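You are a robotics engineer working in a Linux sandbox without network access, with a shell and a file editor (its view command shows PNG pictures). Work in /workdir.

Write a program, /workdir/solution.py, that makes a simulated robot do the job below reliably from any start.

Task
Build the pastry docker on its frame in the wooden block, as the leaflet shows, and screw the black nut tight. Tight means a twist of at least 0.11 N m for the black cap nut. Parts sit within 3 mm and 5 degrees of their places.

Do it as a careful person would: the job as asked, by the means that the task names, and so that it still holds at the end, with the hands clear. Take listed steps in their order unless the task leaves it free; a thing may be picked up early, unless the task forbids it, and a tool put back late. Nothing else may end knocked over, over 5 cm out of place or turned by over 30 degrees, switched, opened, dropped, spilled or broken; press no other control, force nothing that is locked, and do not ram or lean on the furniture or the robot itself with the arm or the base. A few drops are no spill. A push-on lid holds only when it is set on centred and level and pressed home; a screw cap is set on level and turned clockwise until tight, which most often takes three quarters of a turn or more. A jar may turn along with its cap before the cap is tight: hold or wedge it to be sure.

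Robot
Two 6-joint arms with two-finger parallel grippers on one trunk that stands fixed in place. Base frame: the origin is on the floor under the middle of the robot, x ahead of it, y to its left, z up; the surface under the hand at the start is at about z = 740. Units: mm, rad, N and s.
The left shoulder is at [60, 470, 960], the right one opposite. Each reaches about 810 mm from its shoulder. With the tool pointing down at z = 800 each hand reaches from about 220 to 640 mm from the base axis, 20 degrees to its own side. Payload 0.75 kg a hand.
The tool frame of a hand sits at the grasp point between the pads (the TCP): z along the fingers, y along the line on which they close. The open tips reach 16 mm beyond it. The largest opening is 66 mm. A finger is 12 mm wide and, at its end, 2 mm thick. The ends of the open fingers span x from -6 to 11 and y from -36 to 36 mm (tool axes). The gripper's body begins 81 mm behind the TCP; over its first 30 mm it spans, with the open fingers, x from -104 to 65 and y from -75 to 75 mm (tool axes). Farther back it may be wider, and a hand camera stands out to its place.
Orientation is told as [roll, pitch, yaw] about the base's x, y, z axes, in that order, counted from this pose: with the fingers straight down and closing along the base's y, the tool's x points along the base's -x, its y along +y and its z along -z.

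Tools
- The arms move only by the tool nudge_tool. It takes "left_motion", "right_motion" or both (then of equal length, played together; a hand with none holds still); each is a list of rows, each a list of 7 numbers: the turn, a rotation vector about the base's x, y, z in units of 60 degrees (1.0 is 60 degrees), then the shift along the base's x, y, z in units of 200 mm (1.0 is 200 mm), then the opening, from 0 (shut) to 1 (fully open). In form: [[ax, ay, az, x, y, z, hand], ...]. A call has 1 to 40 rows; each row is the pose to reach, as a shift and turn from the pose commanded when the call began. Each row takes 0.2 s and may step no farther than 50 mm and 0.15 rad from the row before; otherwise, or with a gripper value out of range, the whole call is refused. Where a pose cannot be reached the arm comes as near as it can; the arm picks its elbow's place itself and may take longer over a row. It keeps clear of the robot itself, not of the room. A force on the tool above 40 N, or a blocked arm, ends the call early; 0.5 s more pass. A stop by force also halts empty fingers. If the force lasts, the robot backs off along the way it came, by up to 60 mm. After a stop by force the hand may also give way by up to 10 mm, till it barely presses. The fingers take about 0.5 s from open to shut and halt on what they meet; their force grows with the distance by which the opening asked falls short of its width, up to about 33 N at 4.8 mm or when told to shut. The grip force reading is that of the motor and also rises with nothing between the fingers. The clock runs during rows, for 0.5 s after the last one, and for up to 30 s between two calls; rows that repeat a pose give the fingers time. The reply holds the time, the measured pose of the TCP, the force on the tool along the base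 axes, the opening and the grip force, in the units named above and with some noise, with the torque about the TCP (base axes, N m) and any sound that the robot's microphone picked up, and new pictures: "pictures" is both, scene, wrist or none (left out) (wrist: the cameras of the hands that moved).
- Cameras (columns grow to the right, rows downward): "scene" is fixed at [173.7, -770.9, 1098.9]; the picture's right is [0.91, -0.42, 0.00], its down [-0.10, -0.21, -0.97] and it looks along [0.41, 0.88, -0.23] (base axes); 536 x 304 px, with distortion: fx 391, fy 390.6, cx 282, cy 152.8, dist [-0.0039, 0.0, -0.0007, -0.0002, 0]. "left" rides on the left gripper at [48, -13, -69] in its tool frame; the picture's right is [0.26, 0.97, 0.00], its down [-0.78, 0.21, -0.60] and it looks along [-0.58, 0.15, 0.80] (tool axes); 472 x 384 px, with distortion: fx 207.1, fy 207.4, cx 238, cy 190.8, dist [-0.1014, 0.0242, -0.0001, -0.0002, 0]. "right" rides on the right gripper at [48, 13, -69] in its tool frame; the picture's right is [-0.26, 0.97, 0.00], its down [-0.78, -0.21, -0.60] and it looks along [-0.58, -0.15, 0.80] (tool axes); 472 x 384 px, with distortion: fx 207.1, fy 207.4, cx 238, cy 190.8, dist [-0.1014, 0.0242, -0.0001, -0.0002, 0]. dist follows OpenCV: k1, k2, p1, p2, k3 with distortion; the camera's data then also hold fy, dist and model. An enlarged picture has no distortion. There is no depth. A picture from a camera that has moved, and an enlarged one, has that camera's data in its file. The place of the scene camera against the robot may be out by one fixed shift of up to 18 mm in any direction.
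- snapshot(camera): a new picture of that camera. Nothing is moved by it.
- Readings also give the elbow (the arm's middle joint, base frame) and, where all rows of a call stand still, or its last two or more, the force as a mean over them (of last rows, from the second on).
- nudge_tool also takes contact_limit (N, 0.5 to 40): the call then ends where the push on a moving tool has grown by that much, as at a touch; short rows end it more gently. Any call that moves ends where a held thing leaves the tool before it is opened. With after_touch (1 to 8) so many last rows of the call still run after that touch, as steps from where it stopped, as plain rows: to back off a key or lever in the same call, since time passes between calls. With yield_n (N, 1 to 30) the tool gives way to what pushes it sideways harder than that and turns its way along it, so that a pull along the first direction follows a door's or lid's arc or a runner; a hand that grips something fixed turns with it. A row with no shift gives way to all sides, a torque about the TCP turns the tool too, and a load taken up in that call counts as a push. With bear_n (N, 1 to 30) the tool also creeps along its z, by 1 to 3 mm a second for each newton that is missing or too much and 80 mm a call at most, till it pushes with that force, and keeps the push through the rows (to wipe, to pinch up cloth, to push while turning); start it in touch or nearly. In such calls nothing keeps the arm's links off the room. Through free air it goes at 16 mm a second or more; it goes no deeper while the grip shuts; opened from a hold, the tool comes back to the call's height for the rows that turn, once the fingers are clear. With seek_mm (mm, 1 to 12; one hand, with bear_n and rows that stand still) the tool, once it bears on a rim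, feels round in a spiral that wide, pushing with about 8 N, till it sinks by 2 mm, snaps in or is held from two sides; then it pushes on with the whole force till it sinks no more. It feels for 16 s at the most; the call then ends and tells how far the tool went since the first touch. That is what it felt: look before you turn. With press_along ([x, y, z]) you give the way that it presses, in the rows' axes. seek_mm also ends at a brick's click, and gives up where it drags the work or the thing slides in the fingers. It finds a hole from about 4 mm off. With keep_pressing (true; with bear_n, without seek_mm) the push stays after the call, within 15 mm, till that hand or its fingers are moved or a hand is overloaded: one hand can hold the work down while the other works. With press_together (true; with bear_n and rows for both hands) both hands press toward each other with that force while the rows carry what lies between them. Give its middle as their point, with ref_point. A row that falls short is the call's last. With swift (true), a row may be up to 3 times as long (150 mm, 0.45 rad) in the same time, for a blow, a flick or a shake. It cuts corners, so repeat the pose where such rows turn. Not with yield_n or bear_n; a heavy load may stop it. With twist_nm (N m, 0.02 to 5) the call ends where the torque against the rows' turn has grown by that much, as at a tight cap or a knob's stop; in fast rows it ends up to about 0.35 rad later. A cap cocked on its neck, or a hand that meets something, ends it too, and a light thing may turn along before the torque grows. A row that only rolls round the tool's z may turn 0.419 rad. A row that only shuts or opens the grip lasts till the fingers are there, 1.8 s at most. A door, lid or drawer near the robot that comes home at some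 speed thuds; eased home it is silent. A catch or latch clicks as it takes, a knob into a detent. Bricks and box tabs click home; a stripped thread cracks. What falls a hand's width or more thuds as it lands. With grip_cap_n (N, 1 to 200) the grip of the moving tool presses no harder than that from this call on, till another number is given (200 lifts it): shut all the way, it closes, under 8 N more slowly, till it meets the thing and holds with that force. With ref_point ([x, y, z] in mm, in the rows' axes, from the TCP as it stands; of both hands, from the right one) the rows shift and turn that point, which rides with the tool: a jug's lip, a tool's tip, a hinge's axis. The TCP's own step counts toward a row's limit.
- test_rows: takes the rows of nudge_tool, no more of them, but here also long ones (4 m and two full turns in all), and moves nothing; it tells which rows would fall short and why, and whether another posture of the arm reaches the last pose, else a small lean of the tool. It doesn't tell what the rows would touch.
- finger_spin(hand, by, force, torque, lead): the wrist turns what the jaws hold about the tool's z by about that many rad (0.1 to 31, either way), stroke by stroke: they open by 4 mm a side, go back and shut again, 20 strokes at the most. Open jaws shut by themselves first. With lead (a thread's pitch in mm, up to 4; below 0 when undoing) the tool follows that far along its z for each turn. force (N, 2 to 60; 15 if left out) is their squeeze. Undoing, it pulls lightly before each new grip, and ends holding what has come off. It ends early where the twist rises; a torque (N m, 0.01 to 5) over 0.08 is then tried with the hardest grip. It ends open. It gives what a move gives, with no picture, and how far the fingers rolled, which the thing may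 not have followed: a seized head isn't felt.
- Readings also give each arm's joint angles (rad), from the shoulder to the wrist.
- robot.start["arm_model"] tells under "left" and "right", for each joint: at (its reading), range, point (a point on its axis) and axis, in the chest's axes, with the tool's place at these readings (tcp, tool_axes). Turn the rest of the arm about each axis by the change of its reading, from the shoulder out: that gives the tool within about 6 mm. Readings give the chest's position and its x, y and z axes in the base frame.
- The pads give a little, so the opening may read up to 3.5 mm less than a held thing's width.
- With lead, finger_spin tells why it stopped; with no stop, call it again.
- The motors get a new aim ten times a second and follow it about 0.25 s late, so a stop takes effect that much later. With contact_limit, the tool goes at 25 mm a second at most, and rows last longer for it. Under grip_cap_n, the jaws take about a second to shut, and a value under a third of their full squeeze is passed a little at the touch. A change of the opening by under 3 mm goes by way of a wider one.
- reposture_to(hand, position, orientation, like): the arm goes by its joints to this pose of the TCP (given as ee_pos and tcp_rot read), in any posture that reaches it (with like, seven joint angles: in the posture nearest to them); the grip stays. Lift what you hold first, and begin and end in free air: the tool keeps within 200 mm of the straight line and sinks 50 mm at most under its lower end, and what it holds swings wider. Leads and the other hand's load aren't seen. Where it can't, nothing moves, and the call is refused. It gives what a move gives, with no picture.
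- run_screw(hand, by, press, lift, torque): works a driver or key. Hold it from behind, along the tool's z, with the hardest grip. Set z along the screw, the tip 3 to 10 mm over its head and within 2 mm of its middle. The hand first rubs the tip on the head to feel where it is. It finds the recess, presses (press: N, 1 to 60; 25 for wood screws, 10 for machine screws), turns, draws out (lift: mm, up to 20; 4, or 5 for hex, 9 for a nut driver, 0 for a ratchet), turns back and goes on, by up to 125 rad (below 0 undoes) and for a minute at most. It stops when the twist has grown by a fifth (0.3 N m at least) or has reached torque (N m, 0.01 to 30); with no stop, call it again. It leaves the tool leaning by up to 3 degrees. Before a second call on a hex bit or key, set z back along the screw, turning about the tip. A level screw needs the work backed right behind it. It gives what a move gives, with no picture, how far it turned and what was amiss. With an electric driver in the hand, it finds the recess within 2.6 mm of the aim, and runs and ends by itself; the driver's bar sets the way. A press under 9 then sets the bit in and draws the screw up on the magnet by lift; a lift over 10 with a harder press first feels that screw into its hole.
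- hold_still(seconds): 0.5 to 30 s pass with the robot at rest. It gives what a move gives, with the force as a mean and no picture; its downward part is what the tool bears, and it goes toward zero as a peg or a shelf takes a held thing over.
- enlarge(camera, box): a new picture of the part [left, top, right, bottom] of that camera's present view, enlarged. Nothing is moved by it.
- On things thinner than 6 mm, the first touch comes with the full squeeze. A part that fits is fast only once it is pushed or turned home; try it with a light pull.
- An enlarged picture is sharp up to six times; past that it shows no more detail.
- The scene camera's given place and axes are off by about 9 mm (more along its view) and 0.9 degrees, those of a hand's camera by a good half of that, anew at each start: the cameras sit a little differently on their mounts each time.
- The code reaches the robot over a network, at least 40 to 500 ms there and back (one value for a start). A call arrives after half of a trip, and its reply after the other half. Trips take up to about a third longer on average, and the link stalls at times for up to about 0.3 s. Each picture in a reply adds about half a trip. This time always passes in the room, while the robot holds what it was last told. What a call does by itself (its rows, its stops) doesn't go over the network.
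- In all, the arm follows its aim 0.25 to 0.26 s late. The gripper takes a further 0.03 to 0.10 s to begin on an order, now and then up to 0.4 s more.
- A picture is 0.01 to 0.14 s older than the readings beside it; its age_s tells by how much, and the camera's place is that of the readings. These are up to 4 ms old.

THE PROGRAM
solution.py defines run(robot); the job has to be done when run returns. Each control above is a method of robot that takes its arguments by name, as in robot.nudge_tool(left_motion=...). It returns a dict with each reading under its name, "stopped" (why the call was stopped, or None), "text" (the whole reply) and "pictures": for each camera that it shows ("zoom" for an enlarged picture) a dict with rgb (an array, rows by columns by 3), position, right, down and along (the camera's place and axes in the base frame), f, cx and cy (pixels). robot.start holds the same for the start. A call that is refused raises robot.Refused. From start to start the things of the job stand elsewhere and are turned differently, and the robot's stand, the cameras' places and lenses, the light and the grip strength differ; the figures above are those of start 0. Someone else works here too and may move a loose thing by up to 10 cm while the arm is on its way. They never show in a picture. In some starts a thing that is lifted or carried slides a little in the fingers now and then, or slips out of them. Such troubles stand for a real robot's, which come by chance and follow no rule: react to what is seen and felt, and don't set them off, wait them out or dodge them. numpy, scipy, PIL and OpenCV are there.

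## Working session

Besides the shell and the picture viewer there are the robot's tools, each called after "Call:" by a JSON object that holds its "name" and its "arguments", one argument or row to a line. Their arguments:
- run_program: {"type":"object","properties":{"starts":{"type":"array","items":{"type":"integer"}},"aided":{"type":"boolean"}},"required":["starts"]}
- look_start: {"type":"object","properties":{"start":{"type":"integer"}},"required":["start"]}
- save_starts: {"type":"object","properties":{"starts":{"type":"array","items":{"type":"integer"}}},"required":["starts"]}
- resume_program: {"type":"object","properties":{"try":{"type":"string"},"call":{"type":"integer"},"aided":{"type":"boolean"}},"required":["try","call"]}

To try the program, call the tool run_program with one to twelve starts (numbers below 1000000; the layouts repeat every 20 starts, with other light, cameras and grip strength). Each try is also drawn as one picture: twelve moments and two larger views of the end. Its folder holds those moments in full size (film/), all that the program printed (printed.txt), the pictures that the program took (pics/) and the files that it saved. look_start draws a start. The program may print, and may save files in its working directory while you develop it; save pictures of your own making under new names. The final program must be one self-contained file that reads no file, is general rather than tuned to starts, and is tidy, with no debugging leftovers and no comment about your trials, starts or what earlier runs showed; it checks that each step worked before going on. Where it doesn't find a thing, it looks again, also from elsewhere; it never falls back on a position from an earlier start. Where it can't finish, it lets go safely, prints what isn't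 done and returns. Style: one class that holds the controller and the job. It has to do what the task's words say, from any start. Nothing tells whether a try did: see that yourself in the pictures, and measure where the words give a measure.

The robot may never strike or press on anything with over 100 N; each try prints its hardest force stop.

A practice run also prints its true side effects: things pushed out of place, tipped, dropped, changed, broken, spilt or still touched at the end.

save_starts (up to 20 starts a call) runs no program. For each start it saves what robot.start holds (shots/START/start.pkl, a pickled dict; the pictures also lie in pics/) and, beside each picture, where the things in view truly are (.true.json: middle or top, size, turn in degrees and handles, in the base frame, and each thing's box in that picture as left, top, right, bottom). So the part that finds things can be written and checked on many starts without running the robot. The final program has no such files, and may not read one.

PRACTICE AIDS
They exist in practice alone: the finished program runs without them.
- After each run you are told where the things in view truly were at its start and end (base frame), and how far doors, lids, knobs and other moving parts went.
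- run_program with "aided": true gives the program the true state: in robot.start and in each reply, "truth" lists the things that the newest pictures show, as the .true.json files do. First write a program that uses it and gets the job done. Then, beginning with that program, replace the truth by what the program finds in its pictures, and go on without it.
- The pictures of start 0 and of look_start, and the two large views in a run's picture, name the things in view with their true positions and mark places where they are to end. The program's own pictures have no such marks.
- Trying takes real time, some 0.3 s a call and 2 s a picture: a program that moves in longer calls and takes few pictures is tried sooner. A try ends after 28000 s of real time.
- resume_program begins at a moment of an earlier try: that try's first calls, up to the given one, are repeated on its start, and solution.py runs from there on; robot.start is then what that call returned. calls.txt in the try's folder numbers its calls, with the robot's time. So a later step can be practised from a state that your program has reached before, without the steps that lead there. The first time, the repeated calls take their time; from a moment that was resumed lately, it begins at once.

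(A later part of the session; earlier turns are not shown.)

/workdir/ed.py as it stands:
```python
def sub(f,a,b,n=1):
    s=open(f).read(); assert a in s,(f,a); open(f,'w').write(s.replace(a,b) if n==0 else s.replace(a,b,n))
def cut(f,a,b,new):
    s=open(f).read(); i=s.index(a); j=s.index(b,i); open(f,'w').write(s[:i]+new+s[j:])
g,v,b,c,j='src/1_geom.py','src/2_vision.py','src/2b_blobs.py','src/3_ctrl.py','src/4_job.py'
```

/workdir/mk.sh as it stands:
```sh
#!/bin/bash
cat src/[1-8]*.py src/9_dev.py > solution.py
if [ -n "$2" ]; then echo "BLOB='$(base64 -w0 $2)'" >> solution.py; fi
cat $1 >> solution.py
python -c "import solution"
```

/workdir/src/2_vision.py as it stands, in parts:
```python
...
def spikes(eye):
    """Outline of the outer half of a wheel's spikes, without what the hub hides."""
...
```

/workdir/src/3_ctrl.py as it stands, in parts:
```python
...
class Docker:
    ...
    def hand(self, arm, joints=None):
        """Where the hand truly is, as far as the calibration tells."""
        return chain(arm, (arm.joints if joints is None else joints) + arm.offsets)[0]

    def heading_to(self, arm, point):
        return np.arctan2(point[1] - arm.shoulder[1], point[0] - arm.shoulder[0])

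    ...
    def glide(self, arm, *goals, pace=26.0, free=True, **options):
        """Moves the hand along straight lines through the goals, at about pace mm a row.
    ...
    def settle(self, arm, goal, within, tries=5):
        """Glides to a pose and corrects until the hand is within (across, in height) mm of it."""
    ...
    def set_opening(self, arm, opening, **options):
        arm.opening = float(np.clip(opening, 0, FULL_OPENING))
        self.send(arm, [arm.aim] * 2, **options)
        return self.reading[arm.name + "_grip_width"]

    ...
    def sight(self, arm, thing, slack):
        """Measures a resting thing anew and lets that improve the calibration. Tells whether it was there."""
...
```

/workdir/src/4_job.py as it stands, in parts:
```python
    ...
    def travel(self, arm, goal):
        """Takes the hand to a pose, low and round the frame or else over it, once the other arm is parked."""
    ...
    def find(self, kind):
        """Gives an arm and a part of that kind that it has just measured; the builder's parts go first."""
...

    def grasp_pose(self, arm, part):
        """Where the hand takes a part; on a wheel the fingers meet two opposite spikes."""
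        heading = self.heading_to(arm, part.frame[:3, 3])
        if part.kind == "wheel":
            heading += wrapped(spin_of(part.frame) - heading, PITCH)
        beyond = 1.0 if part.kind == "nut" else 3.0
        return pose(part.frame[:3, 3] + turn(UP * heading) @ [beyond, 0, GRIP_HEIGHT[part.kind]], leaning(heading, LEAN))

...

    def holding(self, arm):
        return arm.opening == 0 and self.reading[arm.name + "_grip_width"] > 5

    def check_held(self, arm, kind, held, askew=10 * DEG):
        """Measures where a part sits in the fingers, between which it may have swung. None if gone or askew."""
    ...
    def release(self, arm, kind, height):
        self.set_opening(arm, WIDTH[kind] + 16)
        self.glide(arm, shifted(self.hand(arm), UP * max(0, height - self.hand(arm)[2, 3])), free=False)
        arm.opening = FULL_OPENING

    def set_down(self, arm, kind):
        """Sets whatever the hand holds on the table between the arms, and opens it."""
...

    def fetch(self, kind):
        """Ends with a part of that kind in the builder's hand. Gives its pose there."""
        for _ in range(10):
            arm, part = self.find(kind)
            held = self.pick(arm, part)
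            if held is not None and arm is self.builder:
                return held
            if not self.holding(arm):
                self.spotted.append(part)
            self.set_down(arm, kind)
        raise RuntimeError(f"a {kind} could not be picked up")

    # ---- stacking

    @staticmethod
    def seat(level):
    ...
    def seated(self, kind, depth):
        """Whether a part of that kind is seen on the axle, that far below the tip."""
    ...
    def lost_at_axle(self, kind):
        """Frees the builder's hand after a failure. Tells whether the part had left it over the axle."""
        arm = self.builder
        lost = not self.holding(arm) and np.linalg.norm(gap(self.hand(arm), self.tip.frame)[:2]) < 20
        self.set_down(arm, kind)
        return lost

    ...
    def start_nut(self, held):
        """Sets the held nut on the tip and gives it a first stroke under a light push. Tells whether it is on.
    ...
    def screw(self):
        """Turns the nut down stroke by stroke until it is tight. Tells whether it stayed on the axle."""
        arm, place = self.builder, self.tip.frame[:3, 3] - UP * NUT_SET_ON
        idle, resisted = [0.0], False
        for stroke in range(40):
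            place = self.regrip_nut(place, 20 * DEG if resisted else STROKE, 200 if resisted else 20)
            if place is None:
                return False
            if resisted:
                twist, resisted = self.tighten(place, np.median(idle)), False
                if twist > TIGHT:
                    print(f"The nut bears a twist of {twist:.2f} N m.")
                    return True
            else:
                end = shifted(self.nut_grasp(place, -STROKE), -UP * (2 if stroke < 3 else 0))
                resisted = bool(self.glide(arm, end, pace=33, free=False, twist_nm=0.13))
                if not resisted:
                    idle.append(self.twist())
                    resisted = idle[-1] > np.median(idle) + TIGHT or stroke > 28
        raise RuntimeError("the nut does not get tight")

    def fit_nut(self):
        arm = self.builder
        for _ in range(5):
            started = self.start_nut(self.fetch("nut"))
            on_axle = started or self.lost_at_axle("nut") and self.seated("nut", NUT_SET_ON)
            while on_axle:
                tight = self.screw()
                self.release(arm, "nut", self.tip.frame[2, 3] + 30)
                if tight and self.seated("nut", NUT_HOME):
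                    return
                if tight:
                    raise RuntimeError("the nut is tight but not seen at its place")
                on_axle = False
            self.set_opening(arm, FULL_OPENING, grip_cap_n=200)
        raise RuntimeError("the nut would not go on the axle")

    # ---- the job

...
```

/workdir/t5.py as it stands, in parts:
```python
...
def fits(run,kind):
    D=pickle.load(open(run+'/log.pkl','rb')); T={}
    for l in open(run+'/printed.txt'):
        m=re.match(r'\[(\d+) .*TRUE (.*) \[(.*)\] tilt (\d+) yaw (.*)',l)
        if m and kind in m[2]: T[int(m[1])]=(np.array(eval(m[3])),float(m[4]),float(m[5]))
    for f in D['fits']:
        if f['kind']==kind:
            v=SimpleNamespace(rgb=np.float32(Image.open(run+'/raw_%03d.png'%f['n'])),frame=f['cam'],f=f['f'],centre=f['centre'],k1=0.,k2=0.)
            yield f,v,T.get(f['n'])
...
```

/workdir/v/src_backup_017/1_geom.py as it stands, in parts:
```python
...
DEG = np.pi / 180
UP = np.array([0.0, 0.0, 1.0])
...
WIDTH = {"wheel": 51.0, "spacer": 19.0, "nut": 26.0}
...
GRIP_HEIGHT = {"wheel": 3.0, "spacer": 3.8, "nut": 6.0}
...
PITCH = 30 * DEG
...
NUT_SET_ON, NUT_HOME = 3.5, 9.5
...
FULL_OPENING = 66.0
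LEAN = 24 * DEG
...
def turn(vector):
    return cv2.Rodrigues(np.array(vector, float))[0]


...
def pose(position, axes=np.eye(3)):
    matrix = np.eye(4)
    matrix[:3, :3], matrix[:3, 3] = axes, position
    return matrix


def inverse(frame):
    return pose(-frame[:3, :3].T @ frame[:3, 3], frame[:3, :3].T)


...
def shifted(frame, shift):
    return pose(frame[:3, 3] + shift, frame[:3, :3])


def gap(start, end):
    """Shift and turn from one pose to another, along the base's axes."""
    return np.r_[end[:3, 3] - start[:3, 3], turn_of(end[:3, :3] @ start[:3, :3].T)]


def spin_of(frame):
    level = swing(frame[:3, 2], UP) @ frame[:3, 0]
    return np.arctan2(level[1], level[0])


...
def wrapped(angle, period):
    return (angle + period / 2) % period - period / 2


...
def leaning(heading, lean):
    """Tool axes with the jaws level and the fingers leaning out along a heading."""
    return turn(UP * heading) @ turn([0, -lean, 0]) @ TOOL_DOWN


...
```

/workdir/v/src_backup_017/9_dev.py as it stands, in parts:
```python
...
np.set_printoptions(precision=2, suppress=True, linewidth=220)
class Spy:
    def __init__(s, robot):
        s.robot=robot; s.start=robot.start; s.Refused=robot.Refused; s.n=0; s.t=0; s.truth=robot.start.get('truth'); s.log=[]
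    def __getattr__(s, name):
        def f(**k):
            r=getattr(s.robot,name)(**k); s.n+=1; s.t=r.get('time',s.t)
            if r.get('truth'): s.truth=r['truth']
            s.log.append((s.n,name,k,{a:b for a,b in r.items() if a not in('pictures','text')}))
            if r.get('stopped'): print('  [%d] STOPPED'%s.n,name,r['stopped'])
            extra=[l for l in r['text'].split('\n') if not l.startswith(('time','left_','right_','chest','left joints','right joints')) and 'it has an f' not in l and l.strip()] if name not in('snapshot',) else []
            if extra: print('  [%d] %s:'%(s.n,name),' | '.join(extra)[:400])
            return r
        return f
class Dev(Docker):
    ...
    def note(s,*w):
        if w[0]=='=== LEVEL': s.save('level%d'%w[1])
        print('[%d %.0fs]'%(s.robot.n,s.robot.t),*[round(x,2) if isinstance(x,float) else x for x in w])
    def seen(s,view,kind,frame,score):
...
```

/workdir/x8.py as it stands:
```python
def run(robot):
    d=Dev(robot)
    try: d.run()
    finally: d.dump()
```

View /workdir/v/a.png

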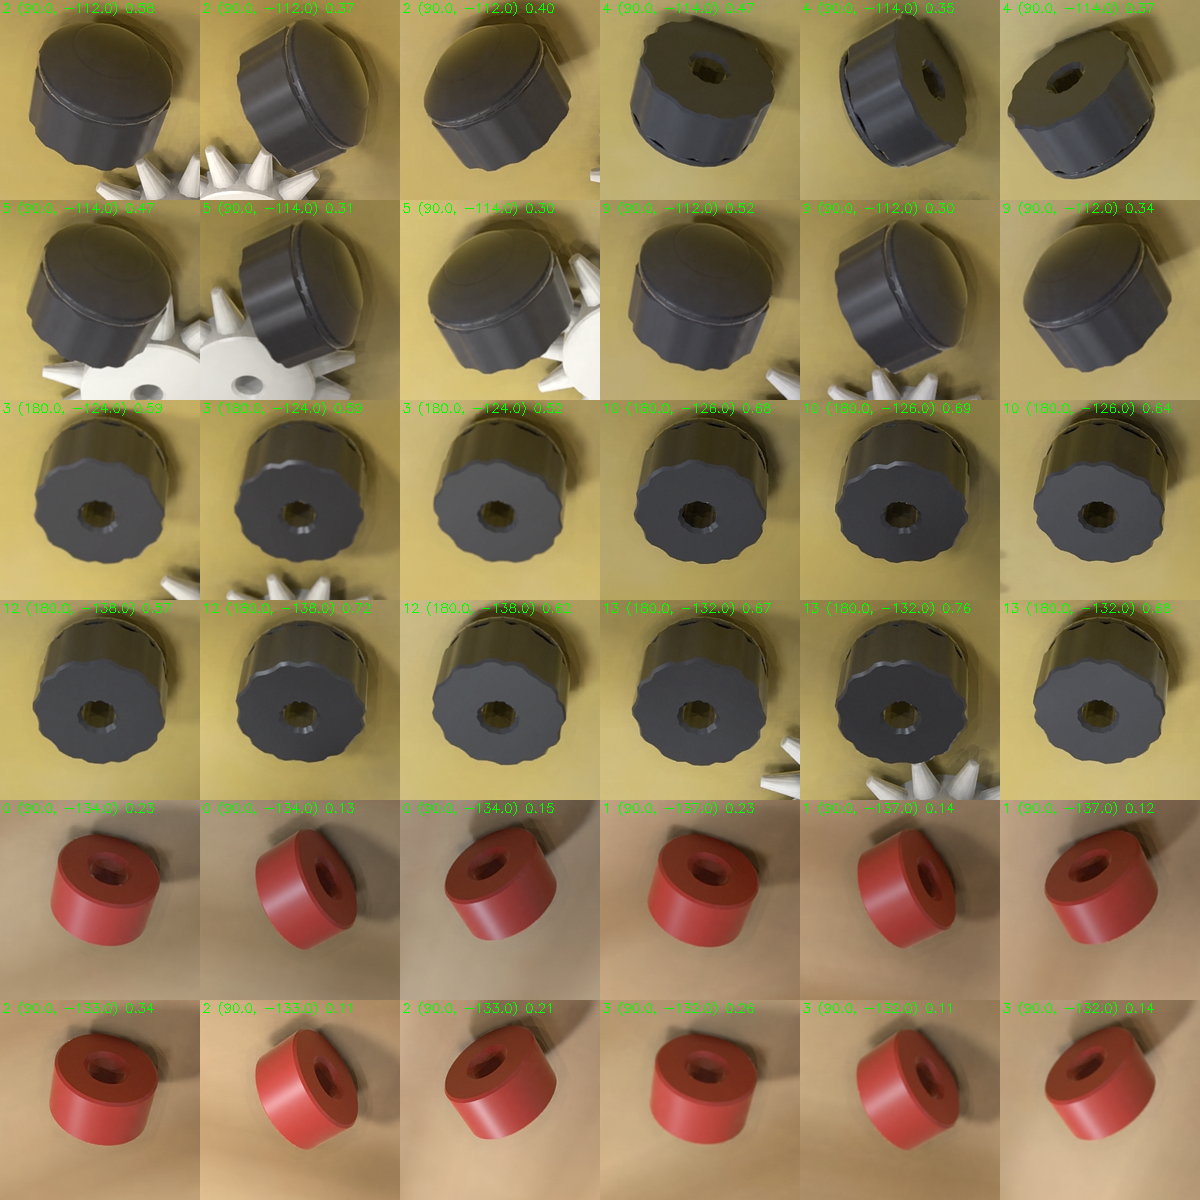

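```bash
cd /workdir && python - <<'E'
from ed import *
cut(j,"    def grasp_pose(self","    def holding(self",'''    def grasp_pose(self, arm, part, side):
        """Where the hand takes a part, turned aside by about side; on a wheel the fingers meet two opposite spikes."""
        heading = self.heading_to(arm, part.frame[:3, 3]) + side
        if part.kind == "wheel":
            heading += wrapped(spin_of(part.frame) - heading, PITCH)
        beyond = 1.0 if part.kind == "nut" else 3.0
        return pose(part.frame[:3, 3] + turn(UP * heading) @ [beyond, 0, GRIP_HEIGHT[part.kind]], leaning(heading, LEAN))

    def pick(self, arm, part, side):
        """Grips a part and lifts it. Gives its pose in the hand, or None."""
        arm.opening = min(FULL_OPENING, WIDTH[part.kind] + 22)
        self.travel(arm, shifted(self.grasp_pose(arm, part, side), UP * 40))
        self.glide(arm, shifted(self.grasp_pose(arm, part, side), UP * 7))
        if not self.sight(arm, part, 5):
            return None
        grasp = self.grasp_pose(arm, part, side)
        self.settle(arm, grasp, (1.6, 1.2), 4)
        if np.abs(gap(self.hand(arm), grasp)[:3]).max() > 3.5:
            return None
        held = inverse(self.hand(arm)) @ part.frame
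        held[1, 3] = 0
        self.set_opening(arm, 0)
        self.glide(arm, shifted(self.hand(arm), UP * 25), free=False)
        return self.check_held(arm, part.kind, held)

''')
cut(j,"    def fetch(self","    # ---- stacking",'''    def fetch(self, kind):
        """Ends with a part of that kind in the builder's hand. Gives its pose there."""
        misses = 0
        for _ in range(14):
            arm, part = self.find(kind)
            held = self.pick(arm, part, (0, 0, 35, -35, 65, -65)[misses % 6] * DEG)
            if held is not None and arm is self.builder:
                return held
            misses = 0 if self.holding(arm) else misses + 1
            if misses:
                self.spotted.append(part)
            self.set_down(arm, kind)
        raise RuntimeError(f"a {kind} could not be picked up")

''')
cut(j,"    def fit_nut(self","    # ---- the job",'''    def fit_nut(self):
        arm = self.builder
        for _ in range(5):
            if self.start_nut(self.fetch("nut")) or self.lost_at_axle("nut") and self.seated("nut", NUT_SET_ON):
                tight = self.screw()
                self.release(arm, "nut", self.tip.frame[2, 3] + 30)
                if tight and self.seated("nut", NUT_HOME):
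                    return
                if tight:
                    raise RuntimeError("the nut is tight but not seen at its place")
            self.set_opening(arm, FULL_OPENING, grip_cap_n=200)
        raise RuntimeError("the nut would not go on the axle")

''')
sub(j,"resisted = bool(self.glide(arm, end, pace=33, free=False, twist_nm=0.13))","resisted = self.glide(arm, end, pace=33, free=False, twist_nm=0.13)")
d='src/9_dev.py'
sub(d,"class Spy:","LOG=[]\ndef log(*w):\n    if not LOG: LOG.append(open('log.txt','w'))\n    print(*w,file=LOG[0],flush=True)\nclass Spy:")
sub(d,"print('  [%d]","log('  [%d]",0)
sub(d,"print('[%d %.0fs]'","log('[%d %.0fs]'")
sub('t5.py',"open(run+'/printed.txt')","open(run+('/log.txt' if __import__('os').path.exists(run+'/log.txt') else '/printed.txt'))")
E
grep -n "printed" t*.py | head; ./mk.sh x8.py && echo ok; ls runs/018_start2 | head -20; ls runs/018_start2 | wc -l; du -sh runs; df -h /workdir | tail -1
```

```text
t5.py:6:    for l in open(run+('/log.txt' if __import__('os').path.exists(run+'/log.txt') else '/printed.txt')):
ok
calls.txt
film
film.png
fit_004_fingers.jpg
fit_007_wheel.jpg
fit_009_wheel.jpg
fit_011_wheel.jpg
fit_013_wheel.jpg
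fit_015_wheel.jpg
fit_017_wheel.jpg
fit_022_fingers.jpg
fit_025_wheel.jpg
fit_027_wheel.jpg
fit_029_wheel.jpg
fit_031_wheel.jpg
fit_033_wheel.jpg
fit_035_wheel.jpg
fit_041_collar.jpg
fit_042_tip.jpg
fit_045_wheel.jpg
235
1.5G	runs
/dev/vda        252G  2.9G   79G   4% /
```

Call:
{"name": "run_program", "arguments": {
  "starts": [20,21,22,23,24,25,26,27,28,29,30,31],
  "aided": true
}}

```text
start 20: the program ran to its end; ended at 817 s after 445 calls; force stops 0; side effects: none; picture: runs/020_start20/film.png
truly, at the start (base frame, mm): spiked wheel middle [507.0, 216.0, 754.0], turned -91.0 degrees; red spacer middle [632.0, -216.0, 754.0], turned -93.0 degrees; spiked wheel middle [517.0, -220.0, 754.0], turned -81.0 degrees; red spacer middle [620.0, 209.0, 754.0], turned -91.0 degrees; spiked wheel middle [617.0, 296.0, 754.0], turned -71.0 degrees; red spacer middle [507.0, -308.0, 754.0], turned -93.0 degrees; spiked wheel middle [618.0, -305.0, 754.0], turned -86.0 degrees; black cap nut middle [512.0, 304.0, 757.0], turned -91.0 degrees; docker frame middle [536.0, -13.0, 817.0], turned -90.0 degrees; wooden assembly block middle [536.0, 0.0, 783.0], turned -90.0 degrees; yellow cutting board middle [570.0, -263.0, 744.0], turned -93.0 degrees; yellow cutting board middle [566.0, 255.0, 744.0], turned -91.0 degrees
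truly, at the end (base frame, mm): spiked wheel middle [538.0, 63.0, 789.0], turned -121.0 degrees; spiked wheel middle [539.0, 63.0, 829.0], turned -60.0 degrees; red spacer middle [538.0, 63.0, 799.0], turned -127.0 degrees; spiked wheel middle [539.0, 63.0, 809.0], turned -122.0 degrees; red spacer middle [539.0, 63.0, 819.0], turned -59.0 degrees; spiked wheel middle [540.0, 63.0, 849.0], turned -30.0 degrees; black cap nut middle [540.0, 63.0, 864.0], turned -97.0 degrees; yellow cutting board middle [566.0, 255.0, 744.0], turned -91.0 degrees; yellow cutting board middle [569.0, -258.0, 744.0], turned -94.0 degrees; docker frame middle [537.0, -15.0, 817.0], turned -92.0 degrees
The nut bears a twist of 0.20 N m.
The docker is built and its nut is tight.

start 21: the program ran to its end; ended at 545 s after 254 calls; force stops 0; side effects: none; picture: runs/020_start21/film.png
truly, at the start (base frame, mm): spiked wheel middle [508.0, 210.0, 754.0], turned -90.0 degrees; red spacer middle [644.0, -209.0, 754.0], turned -101.0 degrees; spiked wheel middle [529.0, -197.0, 754.0], turned -89.0 degrees; red spacer middle [621.0, 205.0, 754.0], turned -90.0 degrees; spiked wheel middle [616.0, 292.0, 754.0], turned -70.0 degrees; red spacer middle [508.0, -283.0, 754.0], turned -101.0 degrees; spiked wheel middle [617.0, -296.0, 754.0], turned -94.0 degrees; black cap nut middle [511.0, 298.0, 757.0], turned -90.0 degrees; yellow cutting board middle [566.0, 250.0, 744.0], turned -90.0 degrees; docker frame middle [536.0, -13.0, 817.0], turned -90.0 degrees; wooden assembly block middle [536.0, 0.0, 783.0], turned -90.0 degrees
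truly, at the end (base frame, mm): spiked wheel middle [536.0, 66.0, 789.0], turned -119.0 degrees; red spacer middle [644.0, -208.0, 754.0], turned -101.0 degrees; spiked wheel middle [365.0, 1.0, 745.0], turned -65.0 degrees; red spacer middle [536.0, 66.0, 799.0], turned -125.0 degrees; spiked wheel middle [616.0, 292.0, 754.0], turned -70.0 degrees; red spacer middle [508.0, -282.0, 754.0], turned -101.0 degrees; spiked wheel middle [363.0, -1.0, 755.0], turned -64.0 degrees; black cap nut middle [511.0, 298.0, 757.0], turned -90.0 degrees; yellow cutting board middle [566.0, 249.0, 744.0], turned -90.0 degrees; yellow cutting board middle [575.0, -246.0, 744.0], turned -101.0 degrees; docker frame middle [536.0, -13.0, 817.0], turned -90.0 degrees
Not done: no wheel was found. Still to fit: wheel, spacer, wheel, spacer, wheel, nut.

start 22: the program ran to its end; ended at 851 s after 415 calls; force stops 0; side effects: none; picture: runs/020_start22/film.png
truly, at the start (base frame, mm): spiked wheel middle [513.0, 200.0, 754.0], turned -91.0 degrees; red spacer middle [626.0, -200.0, 754.0], turned -90.0 degrees; spiked wheel middle [511.0, -210.0, 754.0], turned -78.0 degrees; red spacer middle [626.0, 193.0, 754.0], turned -91.0 degrees; spiked wheel middle [622.0, 280.0, 754.0], turned -71.0 degrees; red spacer middle [506.0, -298.0, 754.0], turned -90.0 degrees; spiked wheel middle [616.0, -290.0, 754.0], turned -83.0 degrees; black cap nut middle [518.0, 288.0, 757.0], turned -91.0 degrees; docker frame middle [536.0, -13.0, 817.0], turned -90.0 degrees; wooden assembly block middle [536.0, 0.0, 783.0], turned -90.0 degrees; yellow cutting board middle [572.0, 239.0, 744.0], turned -91.0 degrees; yellow cutting board middle [566.0, -250.0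, 744.0], turned -90.0 degrees
truly, at the end (base frame, mm): spiked wheel middle [537.0, 66.0, 789.0], turned -122.0 degrees; red spacer middle [537.0, 66.0, 839.0], turned -62.0 degrees; spiked wheel middle [537.0, 66.0, 829.0], turned -62.0 degrees; red spacer middle [536.0, 65.0, 799.0], turned -124.0 degrees; spiked wheel middle [537.0, 65.0, 809.0], turned -118.0 degrees; red spacer middle [537.0, 66.0, 819.0], turned -54.0 degrees; spiked wheel middle [538.0, 65.0, 849.0], turned -29.0 degrees; black cap nut middle [538.0, 65.0, 864.0], turned -98.0 degrees; yellow cutting board middle [566.0, -250.0, 744.0], turned -90.0 degrees; yellow cutting board middle [571.0, 238.0, 744.0], turned -91.0 degrees; docker frame middle [536.0, -13.0, 817.0], turned -91.0 degrees
The nut bears a twist of 0.21 N m.
The docker is built and its nut is tight.

start 23: the program ran to its end; ended at 480 s after 243 calls; force stops 0; side effects: none; picture: runs/020_start23/film.png
truly, at the start (base frame, mm): spiked wheel middle [508.0, 210.0, 754.0], turned -90.0 degrees; red spacer middle [648.0, -198.0, 754.0], turned -99.0 degrees; spiked wheel middle [533.0, -190.0, 754.0], turned -87.0 degrees; red spacer middle [621.0, 205.0, 754.0], turned -90.0 degrees; spiked wheel middle [616.0, 292.0, 754.0], turned -70.0 degrees; red spacer middle [515.0, -276.0, 754.0], turned -99.0 degrees; spiked wheel middle [625.0, -285.0, 754.0], turned -92.0 degrees; black cap nut middle [511.0, 298.0, 757.0], turned -90.0 degrees; docker frame middle [536.0, -13.0, 817.0], turned -90.0 degrees; wooden assembly block middle [536.0, 0.0, 783.0], turned -90.0 degrees; yellow cutting board middle [566.0, 250.0, 744.0], turned -90.0 degrees
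truly, at the end (base frame, mm): spiked wheel middle [537.0, 66.0, 789.0], turned -122.0 degrees; red spacer middle [648.0, -198.0, 754.0], turned -99.0 degrees; spiked wheel middle [330.0, 30.0, 745.0], turned -65.0 degrees; red spacer middle [537.0, 66.0, 799.0], turned -131.0 degrees; spiked wheel middle [538.0, 66.0, 809.0], turned -119.0 degrees; red spacer middle [537.0, 65.0, 819.0], turned -66.0 degrees; spiked wheel middle [358.0, 8.0, 749.0], turned -60.0 degrees; black cap nut middle [510.0, 295.0, 757.0], turned -90.0 degrees; yellow cutting board middle [564.0, 246.0, 744.0], turned -90.0 degrees; yellow cutting board middle [581.0, -238.0, 744.0], turned -99.0 degrees; docker frame middle [536.0, -13.0, 817.0], turned -91.0 degrees; wooden assembly block middle [536.0, 0.0, 783.0], turned -90.0 degrees
Not done: no wheel was found. Still to fit: wheel, spacer, wheel, nut.

start 24: the program ran to its end; ended at 786 s after 427 calls; force stops 0; side effects: none; picture: runs/020_start24/film.png
truly, at the start (base frame, mm): spiked wheel middle [507.0, 217.0, 754.0], turned -94.0 degrees; red spacer middle [627.0, -182.0, 754.0], turned -90.0 degrees; spiked wheel middle [512.0, -193.0, 754.0], turned -78.0 degrees; red spacer middle [619.0, 205.0, 754.0], turned -94.0 degrees; spiked wheel middle [620.0, 292.0, 754.0], turned -74.0 degrees; red spacer middle [507.0, -281.0, 754.0], turned -90.0 degrees; spiked wheel middle [617.0, -272.0, 754.0], turned -83.0 degrees; black cap nut middle [515.0, 305.0, 757.0], turned -94.0 degrees; docker frame middle [536.0, -13.0, 817.0], turned -90.0 degrees; wooden assembly block middle [536.0, 0.0, 783.0], turned -90.0 degrees; yellow cutting board middle [567.0, -232.0, 744.0], turned -90.0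 degrees; yellow cutting board middle [567.0, 253.0, 744.0], turned -94.0 degrees
truly, at the end (base frame, mm): spiked wheel middle [541.0, 65.0, 789.0], turned -127.0 degrees; red spacer middle [542.0, 65.0, 839.0], turned -71.0 degrees; spiked wheel middle [542.0, 65.0, 829.0], turned -65.0 degrees; red spacer middle [541.0, 65.0, 799.0], turned -136.0 degrees; spiked wheel middle [541.0, 65.0, 809.0], turned -126.0 degrees; red spacer middle [542.0, 65.0, 819.0], turned -66.0 degrees; spiked wheel middle [542.0, 65.0, 849.0], turned -37.0 degrees; black cap nut middle [542.0, 65.0, 864.0], turned -104.0 degrees; yellow cutting board middle [565.0, 249.0, 744.0], turned -94.0 degrees; yellow cutting board middle [567.0, -232.0, 744.0], turned -90.0 degrees; docker frame middle [531.0, -13.0, 817.0], turned -98.0 degrees; wooden assembly block middle [532.0, 0.0, 783.0], turned -97.0 degrees
The nut bears a twist of 0.30 N m.
The docker is built and its nut is tight.

start 25: the program ran to its end; ended at 785 s after 424 calls; force stops 0; side effects: none; picture: runs/020_start25/film.png
truly, at the start (base frame, mm): spiked wheel middle [511.0, 197.0, 754.0], turned -89.0 degrees; red spacer middle [625.0, -183.0, 754.0], turned -85.0 degrees; spiked wheel middle [511.0, -202.0, 754.0], turned -73.0 degrees; red spacer middle [625.0, 195.0, 754.0], turned -89.0 degrees; spiked wheel middle [617.0, 281.0, 754.0], turned -69.0 degrees; red spacer middle [513.0, -290.0, 754.0], turned -85.0 degrees; spiked wheel middle [622.0, -273.0, 754.0], turned -78.0 degrees; black cap nut middle [512.0, 285.0, 757.0], turned -89.0 degrees; docker frame middle [536.0, -13.0, 817.0], turned -90.0 degrees; yellow cutting board middle [569.0, -237.0, 744.0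], turned -85.0 degrees; wooden assembly block middle [536.0, 0.0, 783.0], turned -90.0 degrees; yellow cutting board middle [568.0, 238.0, 744.0], turned -89.0 degrees
truly, at the end (base frame, mm): spiked wheel middle [537.0, 66.0, 829.0], turned -33.0 degrees; spiked wheel middle [537.0, 65.0, 849.0], turned -33.0 degrees; black cap nut middle [537.0, 65.0, 864.0], turned -96.0 degrees; yellow cutting board middle [569.0, -237.0, 744.0], turned -85.0 degrees; yellow cutting board middle [568.0, 238.0, 744.0], turned -89.0 degrees; docker frame middle [533.0, -13.0, 817.0], turned -93.0 degrees; wooden assembly block middle [533.0, 0.0, 783.0], turned -93.0 degrees
The nut bears a twist of 0.23 N m.
The docker is built and its nut is tight.

start 26: the program ran to its end; ended at 963 s after 434 calls; force stops 0; side effects: none; picture: runs/020_start26/film.png
truly, at the start (base frame, mm): spiked wheel middle [509.0, 213.0, 754.0], turned -89.0 degrees; red spacer middle [626.0, -200.0, 754.0], turned -90.0 degrees; spiked wheel middle [511.0, -210.0, 754.0], turned -78.0 degrees; red spacer middle [622.0, 211.0, 754.0], turned -89.0 degrees; spiked wheel middle [615.0, 298.0, 754.0], turned -69.0 degrees; red spacer middle [506.0, -298.0, 754.0], turned -90.0 degrees; spiked wheel middle [616.0, -290.0, 754.0], turned -83.0 degrees; black cap nut middle [510.0, 301.0, 757.0], turned -89.0 degrees; docker frame middle [536.0, -13.0, 817.0], turned -90.0 degrees; wooden assembly block middle [536.0, 0.0, 783.0], turned -90.0 degrees; yellow cutting board middle [566.0, -250.0, 744.0], turned -90.0 degrees
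truly, at the end (base frame, mm): spiked wheel middle [536.0, 66.0, 789.0], turned -122.0 degrees; spiked wheel middle [537.0, 66.0, 829.0], turned -63.0 degrees; spiked wheel middle [537.0, 65.0, 809.0], turned -123.0 degrees; red spacer middle [536.0, 65.0, 819.0], turned -59.0 degrees; spiked wheel middle [537.0, 66.0, 849.0], turned -33.0 degrees; black cap nut middle [536.0, 65.0, 864.0], turned -98.0 degrees; yellow cutting board middle [565.0, -250.0, 744.0], turned -90.0 degrees; yellow cutting board middle [566.0, 255.0, 744.0], turned -89.0 degrees; docker frame middle [532.0, -13.0, 817.0], turned -93.0 degrees; wooden assembly block middle [533.0, 0.0, 783.0], turned -93.0 degrees
The nut bears a twist of 0.31 N m.
The docker is built and its nut is tight.

start 27: the program ran to its end; ended at 863 s after 422 calls; force stops 0; side effects: none; picture: runs/020_start27/film.png
truly, at the start (base frame, mm): spiked wheel middle [508.0, 210.0, 754.0], turned -90.0 degrees; red spacer middle [619.0, -184.0, 754.0], turned -81.0 degrees; spiked wheel middle [506.0, -211.0, 754.0], turned -69.0 degrees; red spacer middle [621.0, 205.0, 754.0], turned -90.0 degrees; spiked wheel middle [616.0, 292.0, 754.0], turned -70.0 degrees; red spacer middle [515.0, -299.0, 754.0], turned -81.0 degrees; spiked wheel middle [622.0, -275.0, 754.0], turned -74.0 degrees; black cap nut middle [511.0, 298.0, 757.0], turned -90.0 degrees; docker frame middle [536.0, -13.0, 817.0], turned -90.0 degrees; wooden assembly block middle [536.0, 0.0, 783.0], turned -90.0 degrees; yellow cutting board middle [567.0, -243.0, 744.0], turned -81.0 degrees
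truly, at the end (base frame, mm): spiked wheel middle [539.0, 64.0, 789.0], turned -121.0 degrees; red spacer middle [538.0, 64.0, 839.0], turned -56.0 degrees; spiked wheel middle [538.0, 64.0, 829.0], turned -32.0 degrees; red spacer middle [538.0, 64.0, 799.0], turned -127.0 degrees; spiked wheel middle [538.0, 64.0, 809.0], turned -123.0 degrees; red spacer middle [538.0, 64.0, 819.0], turned -49.0 degrees; spiked wheel middle [539.0, 64.0, 849.0], turned -33.0 degrees; black cap nut middle [538.0, 64.0, 864.0], turned -98.0 degrees; yellow cutting board middle [566.0, 250.0, 744.0], turned -90.0 degrees; yellow cutting board middle [567.0, -243.0, 744.0], turned -82.0 degrees; docker frame middle [534.0, -14.0, 817.0], turned -93.0 degrees; wooden assembly block middle [534.0, -1.0, 783.0], turned -93.0 degrees
The nut bears a twist of 0.25 N m.
The docker is built and its nut is tight.

start 28: the program ran to its end; ended at 784 s after 424 calls; force stops 0; side effects: none; picture: runs/020_start28/film.png
truly, at the start (base frame, mm): spiked wheel middle [508.0, 210.0, 754.0], turned -90.0 degrees; red spacer middle [653.0, -212.0, 754.0], turned -104.0 degrees; spiked wheel middle [539.0, -194.0, 754.0], turned -92.0 degrees; red spacer middle [621.0, 205.0, 754.0], turned -90.0 degrees; spiked wheel middle [616.0, 292.0, 754.0], turned -70.0 degrees; red spacer middle [513.0, -279.0, 754.0], turned -104.0 degrees; spiked wheel middle [622.0, -297.0, 754.0], turned -97.0 degrees; black cap nut middle [511.0, 298.0, 757.0], turned -90.0 degrees; docker frame middle [536.0, -13.0, 817.0], turned -90.0 degrees; yellow cutting board middle [583.0, -246.0, 744.0], turned -104.0 degrees; wooden assembly block middle [536.0, 0.0, 783.0], turned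 -90.0 degrees; yellow cutting board middle [566.0, 250.0, 744.0], turned -90.0 degrees
truly, at the end (base frame, mm): spiked wheel middle [537.0, 66.0, 789.0], turned -121.0 degrees; red spacer middle [538.0, 66.0, 839.0], turned -76.0 degrees; spiked wheel middle [538.0, 66.0, 829.0], turned -61.0 degrees; red spacer middle [537.0, 66.0, 799.0], turned -124.0 degrees; spiked wheel middle [537.0, 65.0, 809.0], turned -122.0 degrees; red spacer middle [538.0, 66.0, 819.0], turned -81.0 degrees; spiked wheel middle [538.0, 65.0, 849.0], turned -61.0 degrees; black cap nut middle [538.0, 65.0, 864.0], turned -97.0 degrees; yellow cutting board middle [566.0, 250.0, 744.0], turned -90.0 degrees; yellow cutting board middle [582.0, -245.0, 744.0], turned -104.0 degrees; docker frame middle [536.0, -13.0, 817.0], turned -91.0 degrees; wooden assembly block middle [536.0, 0.0, 783.0], turned -91.0 degrees
The nut bears a twist of 0.27 N m.
The docker is built and its nut is tight.

start 29: the program ran to its end; ended at 852 s after 448 calls; force stops 0; side effects: none; picture: runs/020_start29/film.png
truly, at the start (base frame, mm): spiked wheel middle [509.0, 210.0, 754.0], turned -95.0 degrees; red spacer middle [633.0, -199.0, 754.0], turned -94.0 degrees; spiked wheel middle [518.0, -201.0, 754.0], turned -82.0 degrees; red spacer middle [621.0, 194.0, 754.0], turned -95.0 degrees; spiked wheel middle [624.0, 282.0, 754.0], turned -75.0 degrees; red spacer middle [507.0, -288.0, 754.0], turned -94.0 degrees; spiked wheel middle [617.0, -288.0, 754.0], turned -87.0 degrees; black cap nut middle [520.0, 297.0, 757.0], turned -95.0 degrees; docker frame middle [536.0, -13.0, 817.0], turned -90.0 degrees; wooden assembly block middle [536.0, 0.0, 783.0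], turned -90.0 degrees; yellow cutting board middle [570.0, -244.0, 744.0], turned -94.0 degrees; yellow cutting board middle [570.0, 244.0, 744.0], turned -95.0 degrees
truly, at the end (base frame, mm): spiked wheel middle [537.0, 65.0, 789.0], turned -122.0 degrees; red spacer middle [537.0, 65.0, 839.0], turned -52.0 degrees; spiked wheel middle [537.0, 65.0, 829.0], turned -62.0 degrees; red spacer middle [537.0, 65.0, 799.0], turned -132.0 degrees; spiked wheel middle [537.0, 65.0, 809.0], turned -122.0 degrees; red spacer middle [537.0, 65.0, 819.0], turned -64.0 degrees; spiked wheel middle [537.0, 65.0, 849.0], turned -31.0 degrees; black cap nut middle [537.0, 65.0, 864.0], turned -102.0 degrees; yellow cutting board middle [570.0, 244.0, 744.0], turned -95.0 degrees; yellow cutting board middle [570.0, -244.0, 744.0], turned -94.0 degrees; docker frame middle [535.0, -13.0, 817.0], turned -92.0 degrees; wooden assembly block middle [535.0, 0.0, 783.0], turned -91.0 degrees
The nut bears a twist of 0.24 N m.
The docker is built and its nut is tight.

start 30: the program ran to its end; ended at 891 s after 419 calls; force stops 0; side effects: none; picture: runs/020_start30/film.png
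truly, at the start (base frame, mm): spiked wheel middle [507.0, 209.0, 754.0], turned -97.0 degrees; red spacer middle [632.0, -197.0, 754.0], turned -92.0 degrees; spiked wheel middle [517.0, -202.0, 754.0], turned -80.0 degrees; red spacer middle [618.0, 191.0, 754.0], turned -97.0 degrees; spiked wheel middle [623.0, 278.0, 754.0], turned -77.0 degrees; red spacer middle [508.0, -290.0, 754.0], turned -92.0 degrees; spiked wheel middle [618.0, -286.0, 754.0], turned -85.0 degrees; black cap nut middle [520.0, 296.0, 757.0], turned -97.0 degrees; docker frame middle [536.0, -13.0, 817.0], turned -90.0 degrees; wooden assembly block middle [536.0, 0.0, 783.0], turned -90.0 degrees; yellow cutting board middle [569.0, 242.0, 744.0], turned -97.0 degrees
truly, at the end (base frame, mm): spiked wheel middle [538.0, 62.0, 789.0], turned -121.0 degrees; red spacer middle [538.0, 62.0, 839.0], turned -61.0 degrees; spiked wheel middle [538.0, 62.0, 829.0], turned -61.0 degrees; red spacer middle [538.0, 62.0, 799.0], turned -132.0 degrees; spiked wheel middle [538.0, 62.0, 809.0], turned -121.0 degrees; spiked wheel middle [539.0, 62.0, 849.0], turned -31.0 degrees; black cap nut middle [539.0, 62.0, 864.0], turned -103.0 degrees; yellow cutting board middle [569.0, 242.0, 744.0], turned -97.0 degrees; yellow cutting board middle [570.0, -244.0, 744.0], turned -92.0 degrees; docker frame middle [537.0, -16.0, 817.0], turned -91.0 degrees; wooden assembly block middle [537.0, -3.0, 783.0], turned -91.0 degrees
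The nut bears a twist of 0.23 N m.
The docker is built and its nut is tight.

start 31: the program ran to its end; ended at 774 s after 423 calls; force stops 0; side effects: none; picture: runs/020_start31/film.png
truly, at the start (base frame, mm): spiked wheel middle [508.0, 210.0, 754.0], turned -90.0 degrees; red spacer middle [638.0, -201.0, 754.0], turned -96.0 degrees; spiked wheel middle [522.0, -200.0, 754.0], turned -84.0 degrees; red spacer middle [621.0, 205.0, 754.0], turned -90.0 degrees; spiked wheel middle [616.0, 292.0, 754.0], turned -70.0 degrees; red spacer middle [508.0, -287.0, 754.0], turned -96.0 degrees; spiked wheel middle [619.0, -290.0, 754.0], turned -89.0 degrees; black cap nut middle [511.0, 298.0, 757.0], turned -90.0 degrees; docker frame middle [536.0, -13.0, 817.0], turned -90.0 degrees; wooden assembly block middle [536.0, 0.0, 783.0], turned -90.0 degrees
truly, at the end (base frame, mm): spiked wheel middle [539.0, 64.0, 789.0], turned -121.0 degrees; red spacer middle [539.0, 64.0, 839.0], turned -65.0 degrees; spiked wheel middle [539.0, 64.0, 829.0], turned -89.0 degrees; red spacer middle [539.0, 64.0, 799.0], turned -125.0 degrees; spiked wheel middle [538.0, 65.0, 809.0], turned -122.0 degrees; red spacer middle [539.0, 65.0, 819.0], turned -62.0 degrees; spiked wheel middle [539.0, 65.0, 849.0], turned -61.0 degrees; black cap nut middle [539.0, 64.0, 864.0], turned -96.0 degrees; yellow cutting board middle [566.0, 250.0, 744.0], turned -90.0 degrees; yellow cutting board middle [573.0, -245.0, 744.0], turned -96.0 degrees; docker frame middle [537.0, -14.0, 817.0], turned -91.0 degrees; wooden assembly block middle [537.0, -1.0, 783.0], turned -91.0 degrees
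The nut bears a twist of 0.20 N m.
The docker is built and its nut is tight.
```

```bash
cd /workdir; awk '/LEVEL 2/{p=1} p' runs/020_start21/log.txt | grep -v calibration | cut -c1-200 | head -60; echo ......; awk '/LEVEL 4/{p=1} p' runs/020_start23/log.txt | grep -v calibration| cut -c1-200 | head -70
```

```text
[186 381s] === LEVEL 2
[188 385s] scan [('spacer', [537.0, 108.0]), ('nut', [509.0, 305.0])]
[190 389s] scan []
[192 393s] scan [('nut', [513.0, 301.0])]
[194 397s] scan [('nut', [508.0, 303.0])]
[196 400s] scan []
[198 406s] scan []
[200 410s] scan []
[203 418s] scan [('spacer', [659.0, -194.0]), ('spacer', [521.0, -274.0])]
[205 422s] scan [('wheel', [371.0, 12.0]), ('spacer', [664.0, -196.0])]
[208 431s] scan []
[211 440s] scan [('spacer', [667.0, -190.0])]
[213 444s] scan []
[215 448s] scan [('spacer', [654.0, -193.0])]
[217 454s] scan [('spacer', [660.0, -199.0])]
[219 458s] scan [('spacer', [656.0, -196.0])]
[222 465s] scan [('nut', [510.0, 304.0])]
[224 469s] scan []
[226 473s] scan []
[228 477s] scan [('spacer', [482.0, 118.0]), ('nut', [499.0, 306.0])]
[230 481s] scan []
[232 487s] scan []
[234 491s] scan []
[237 499s] scan [('spacer', [661.0, -194.0]), ('spacer', [521.0, -274.0])]
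[239 502s] scan [('wheel', [372.0, 12.0])]
[242 514s] scan []
[245 523s] scan []
[247 527s] scan []
[249 531s] scan []
[251 537s] scan [('spacer', [661.0, -200.0])]
[253 541s] scan [('spacer', [656.0, -195.0])]
......
[152 271s] === LEVEL 4
[155 281s] scan [('wheel', [543.0, -194.0]), ('spacer', [664.0, -202.0])]
[156 281s] seen wheel [ 539.54 -194.64  750.06] axis [-0.12 -0.02] score 0.73
[156 281s]    TRUE spiked wheel [533.0, -190.0, 754.0] tilt 0 yaw -87.0
[159 289s] seen wheel [ 538.91 -195.05  750.58] axis [-0.05  0.09] score 0.73
[159 289s]    TRUE spiked wheel [533.0, -190.0, 754.0] tilt 0 yaw -87.0
[160 292s] settle [ 0.29 -0.09 -0.76] [ 0.06 -0.08 -0.13]
[163 295s] seen wheel [ 537.96 -194.09  773.19] axis [ 0.49 -0.59] score 0.75
[163 295s]    TRUE spiked wheel [532.0, -190.0, 777.0] tilt 1 yaw -87.0
[163 295s] held [3.69 0.54 2.04] axis [-0.4  -0.01 -0.91] width 49.4
  [164] STOPPED nudge_tool stopped in row 20 (right hand): the held thing left the tool; the commanded pose is now the measured one
  [164] nudge_tool: stopped in row 20 (right hand): the held thing left the tool; the commanded pose is now the measured one
[168 309s] scan [('wheel', [635.0, -290.0])]
[169 309s] seen wheel [ 630.07 -290.21  751.24] axis [ 0.08 -0.12] score 0.78
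[169 309s]    TRUE spiked wheel [625.0, -285.0, 754.0] tilt 0 yaw -92.0
[172 316s] seen wheel [ 630.05 -290.42  751.43] axis [-0.01 -0.05] score 0.73
[172 316s]    TRUE spiked wheel [625.0, -285.0, 754.0] tilt 0 yaw -92.0
[173 318s] settle [0.34 0.2  0.39] [ 0.06 -0.12  0.21]
[176 321s] seen wheel [ 629.03 -290.2   773.78] axis [ 0.67 -0.66] score 0.68
[176 321s]    TRUE spiked wheel [624.0, -285.0, 776.0] tilt 1 yaw -92.0
[176 321s] held [3.43 0.62 0.6 ] axis [-0.4  -0.01 -0.91] width 49.8
[178 330s] set down [ 4.26  6.46 10.52]
[183 346s] scan [('nut', [321.0, 47.0])]
[185 349s] scan [('nut', [508.0, 294.0])]
[187 353s] scan []
[189 357s] scan [('nut', [512.0, 289.0])]
[191 361s] scan []
[193 365s] scan []
[195 371s] scan []
[197 375s] scan []
[200 383s] scan [('spacer', [661.0, -201.0])]
[202 386s] scan []
[204 390s] scan [('spacer', [664.0, -204.0])]
[206 394s] scan []
[208 398s] scan [('spacer', [661.0, -195.0])]
[210 404s] scan [('spacer', [661.0, -206.0])]
[212 408s] scan [('spacer', [659.0, -200.0])]
[215 416s] scan [('nut', [508.0, 295.0])]
[217 420s] scan []
[219 424s] scan [('nut', [515.0, 290.0])]
[221 428s] scan []
[223 432s] scan []
[225 438s] scan []
[227 442s] scan []
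[230 449s] scan [('spacer', [663.0, -201.0])]
[232 453s] scan []
[234 457s] scan []
[236 461s] scan []
[238 465s] scan []
[240 471s] scan [('spacer', [663.0, -208.0])]
[242 476s] scan [('spacer', [660.0, -200.0])]
```

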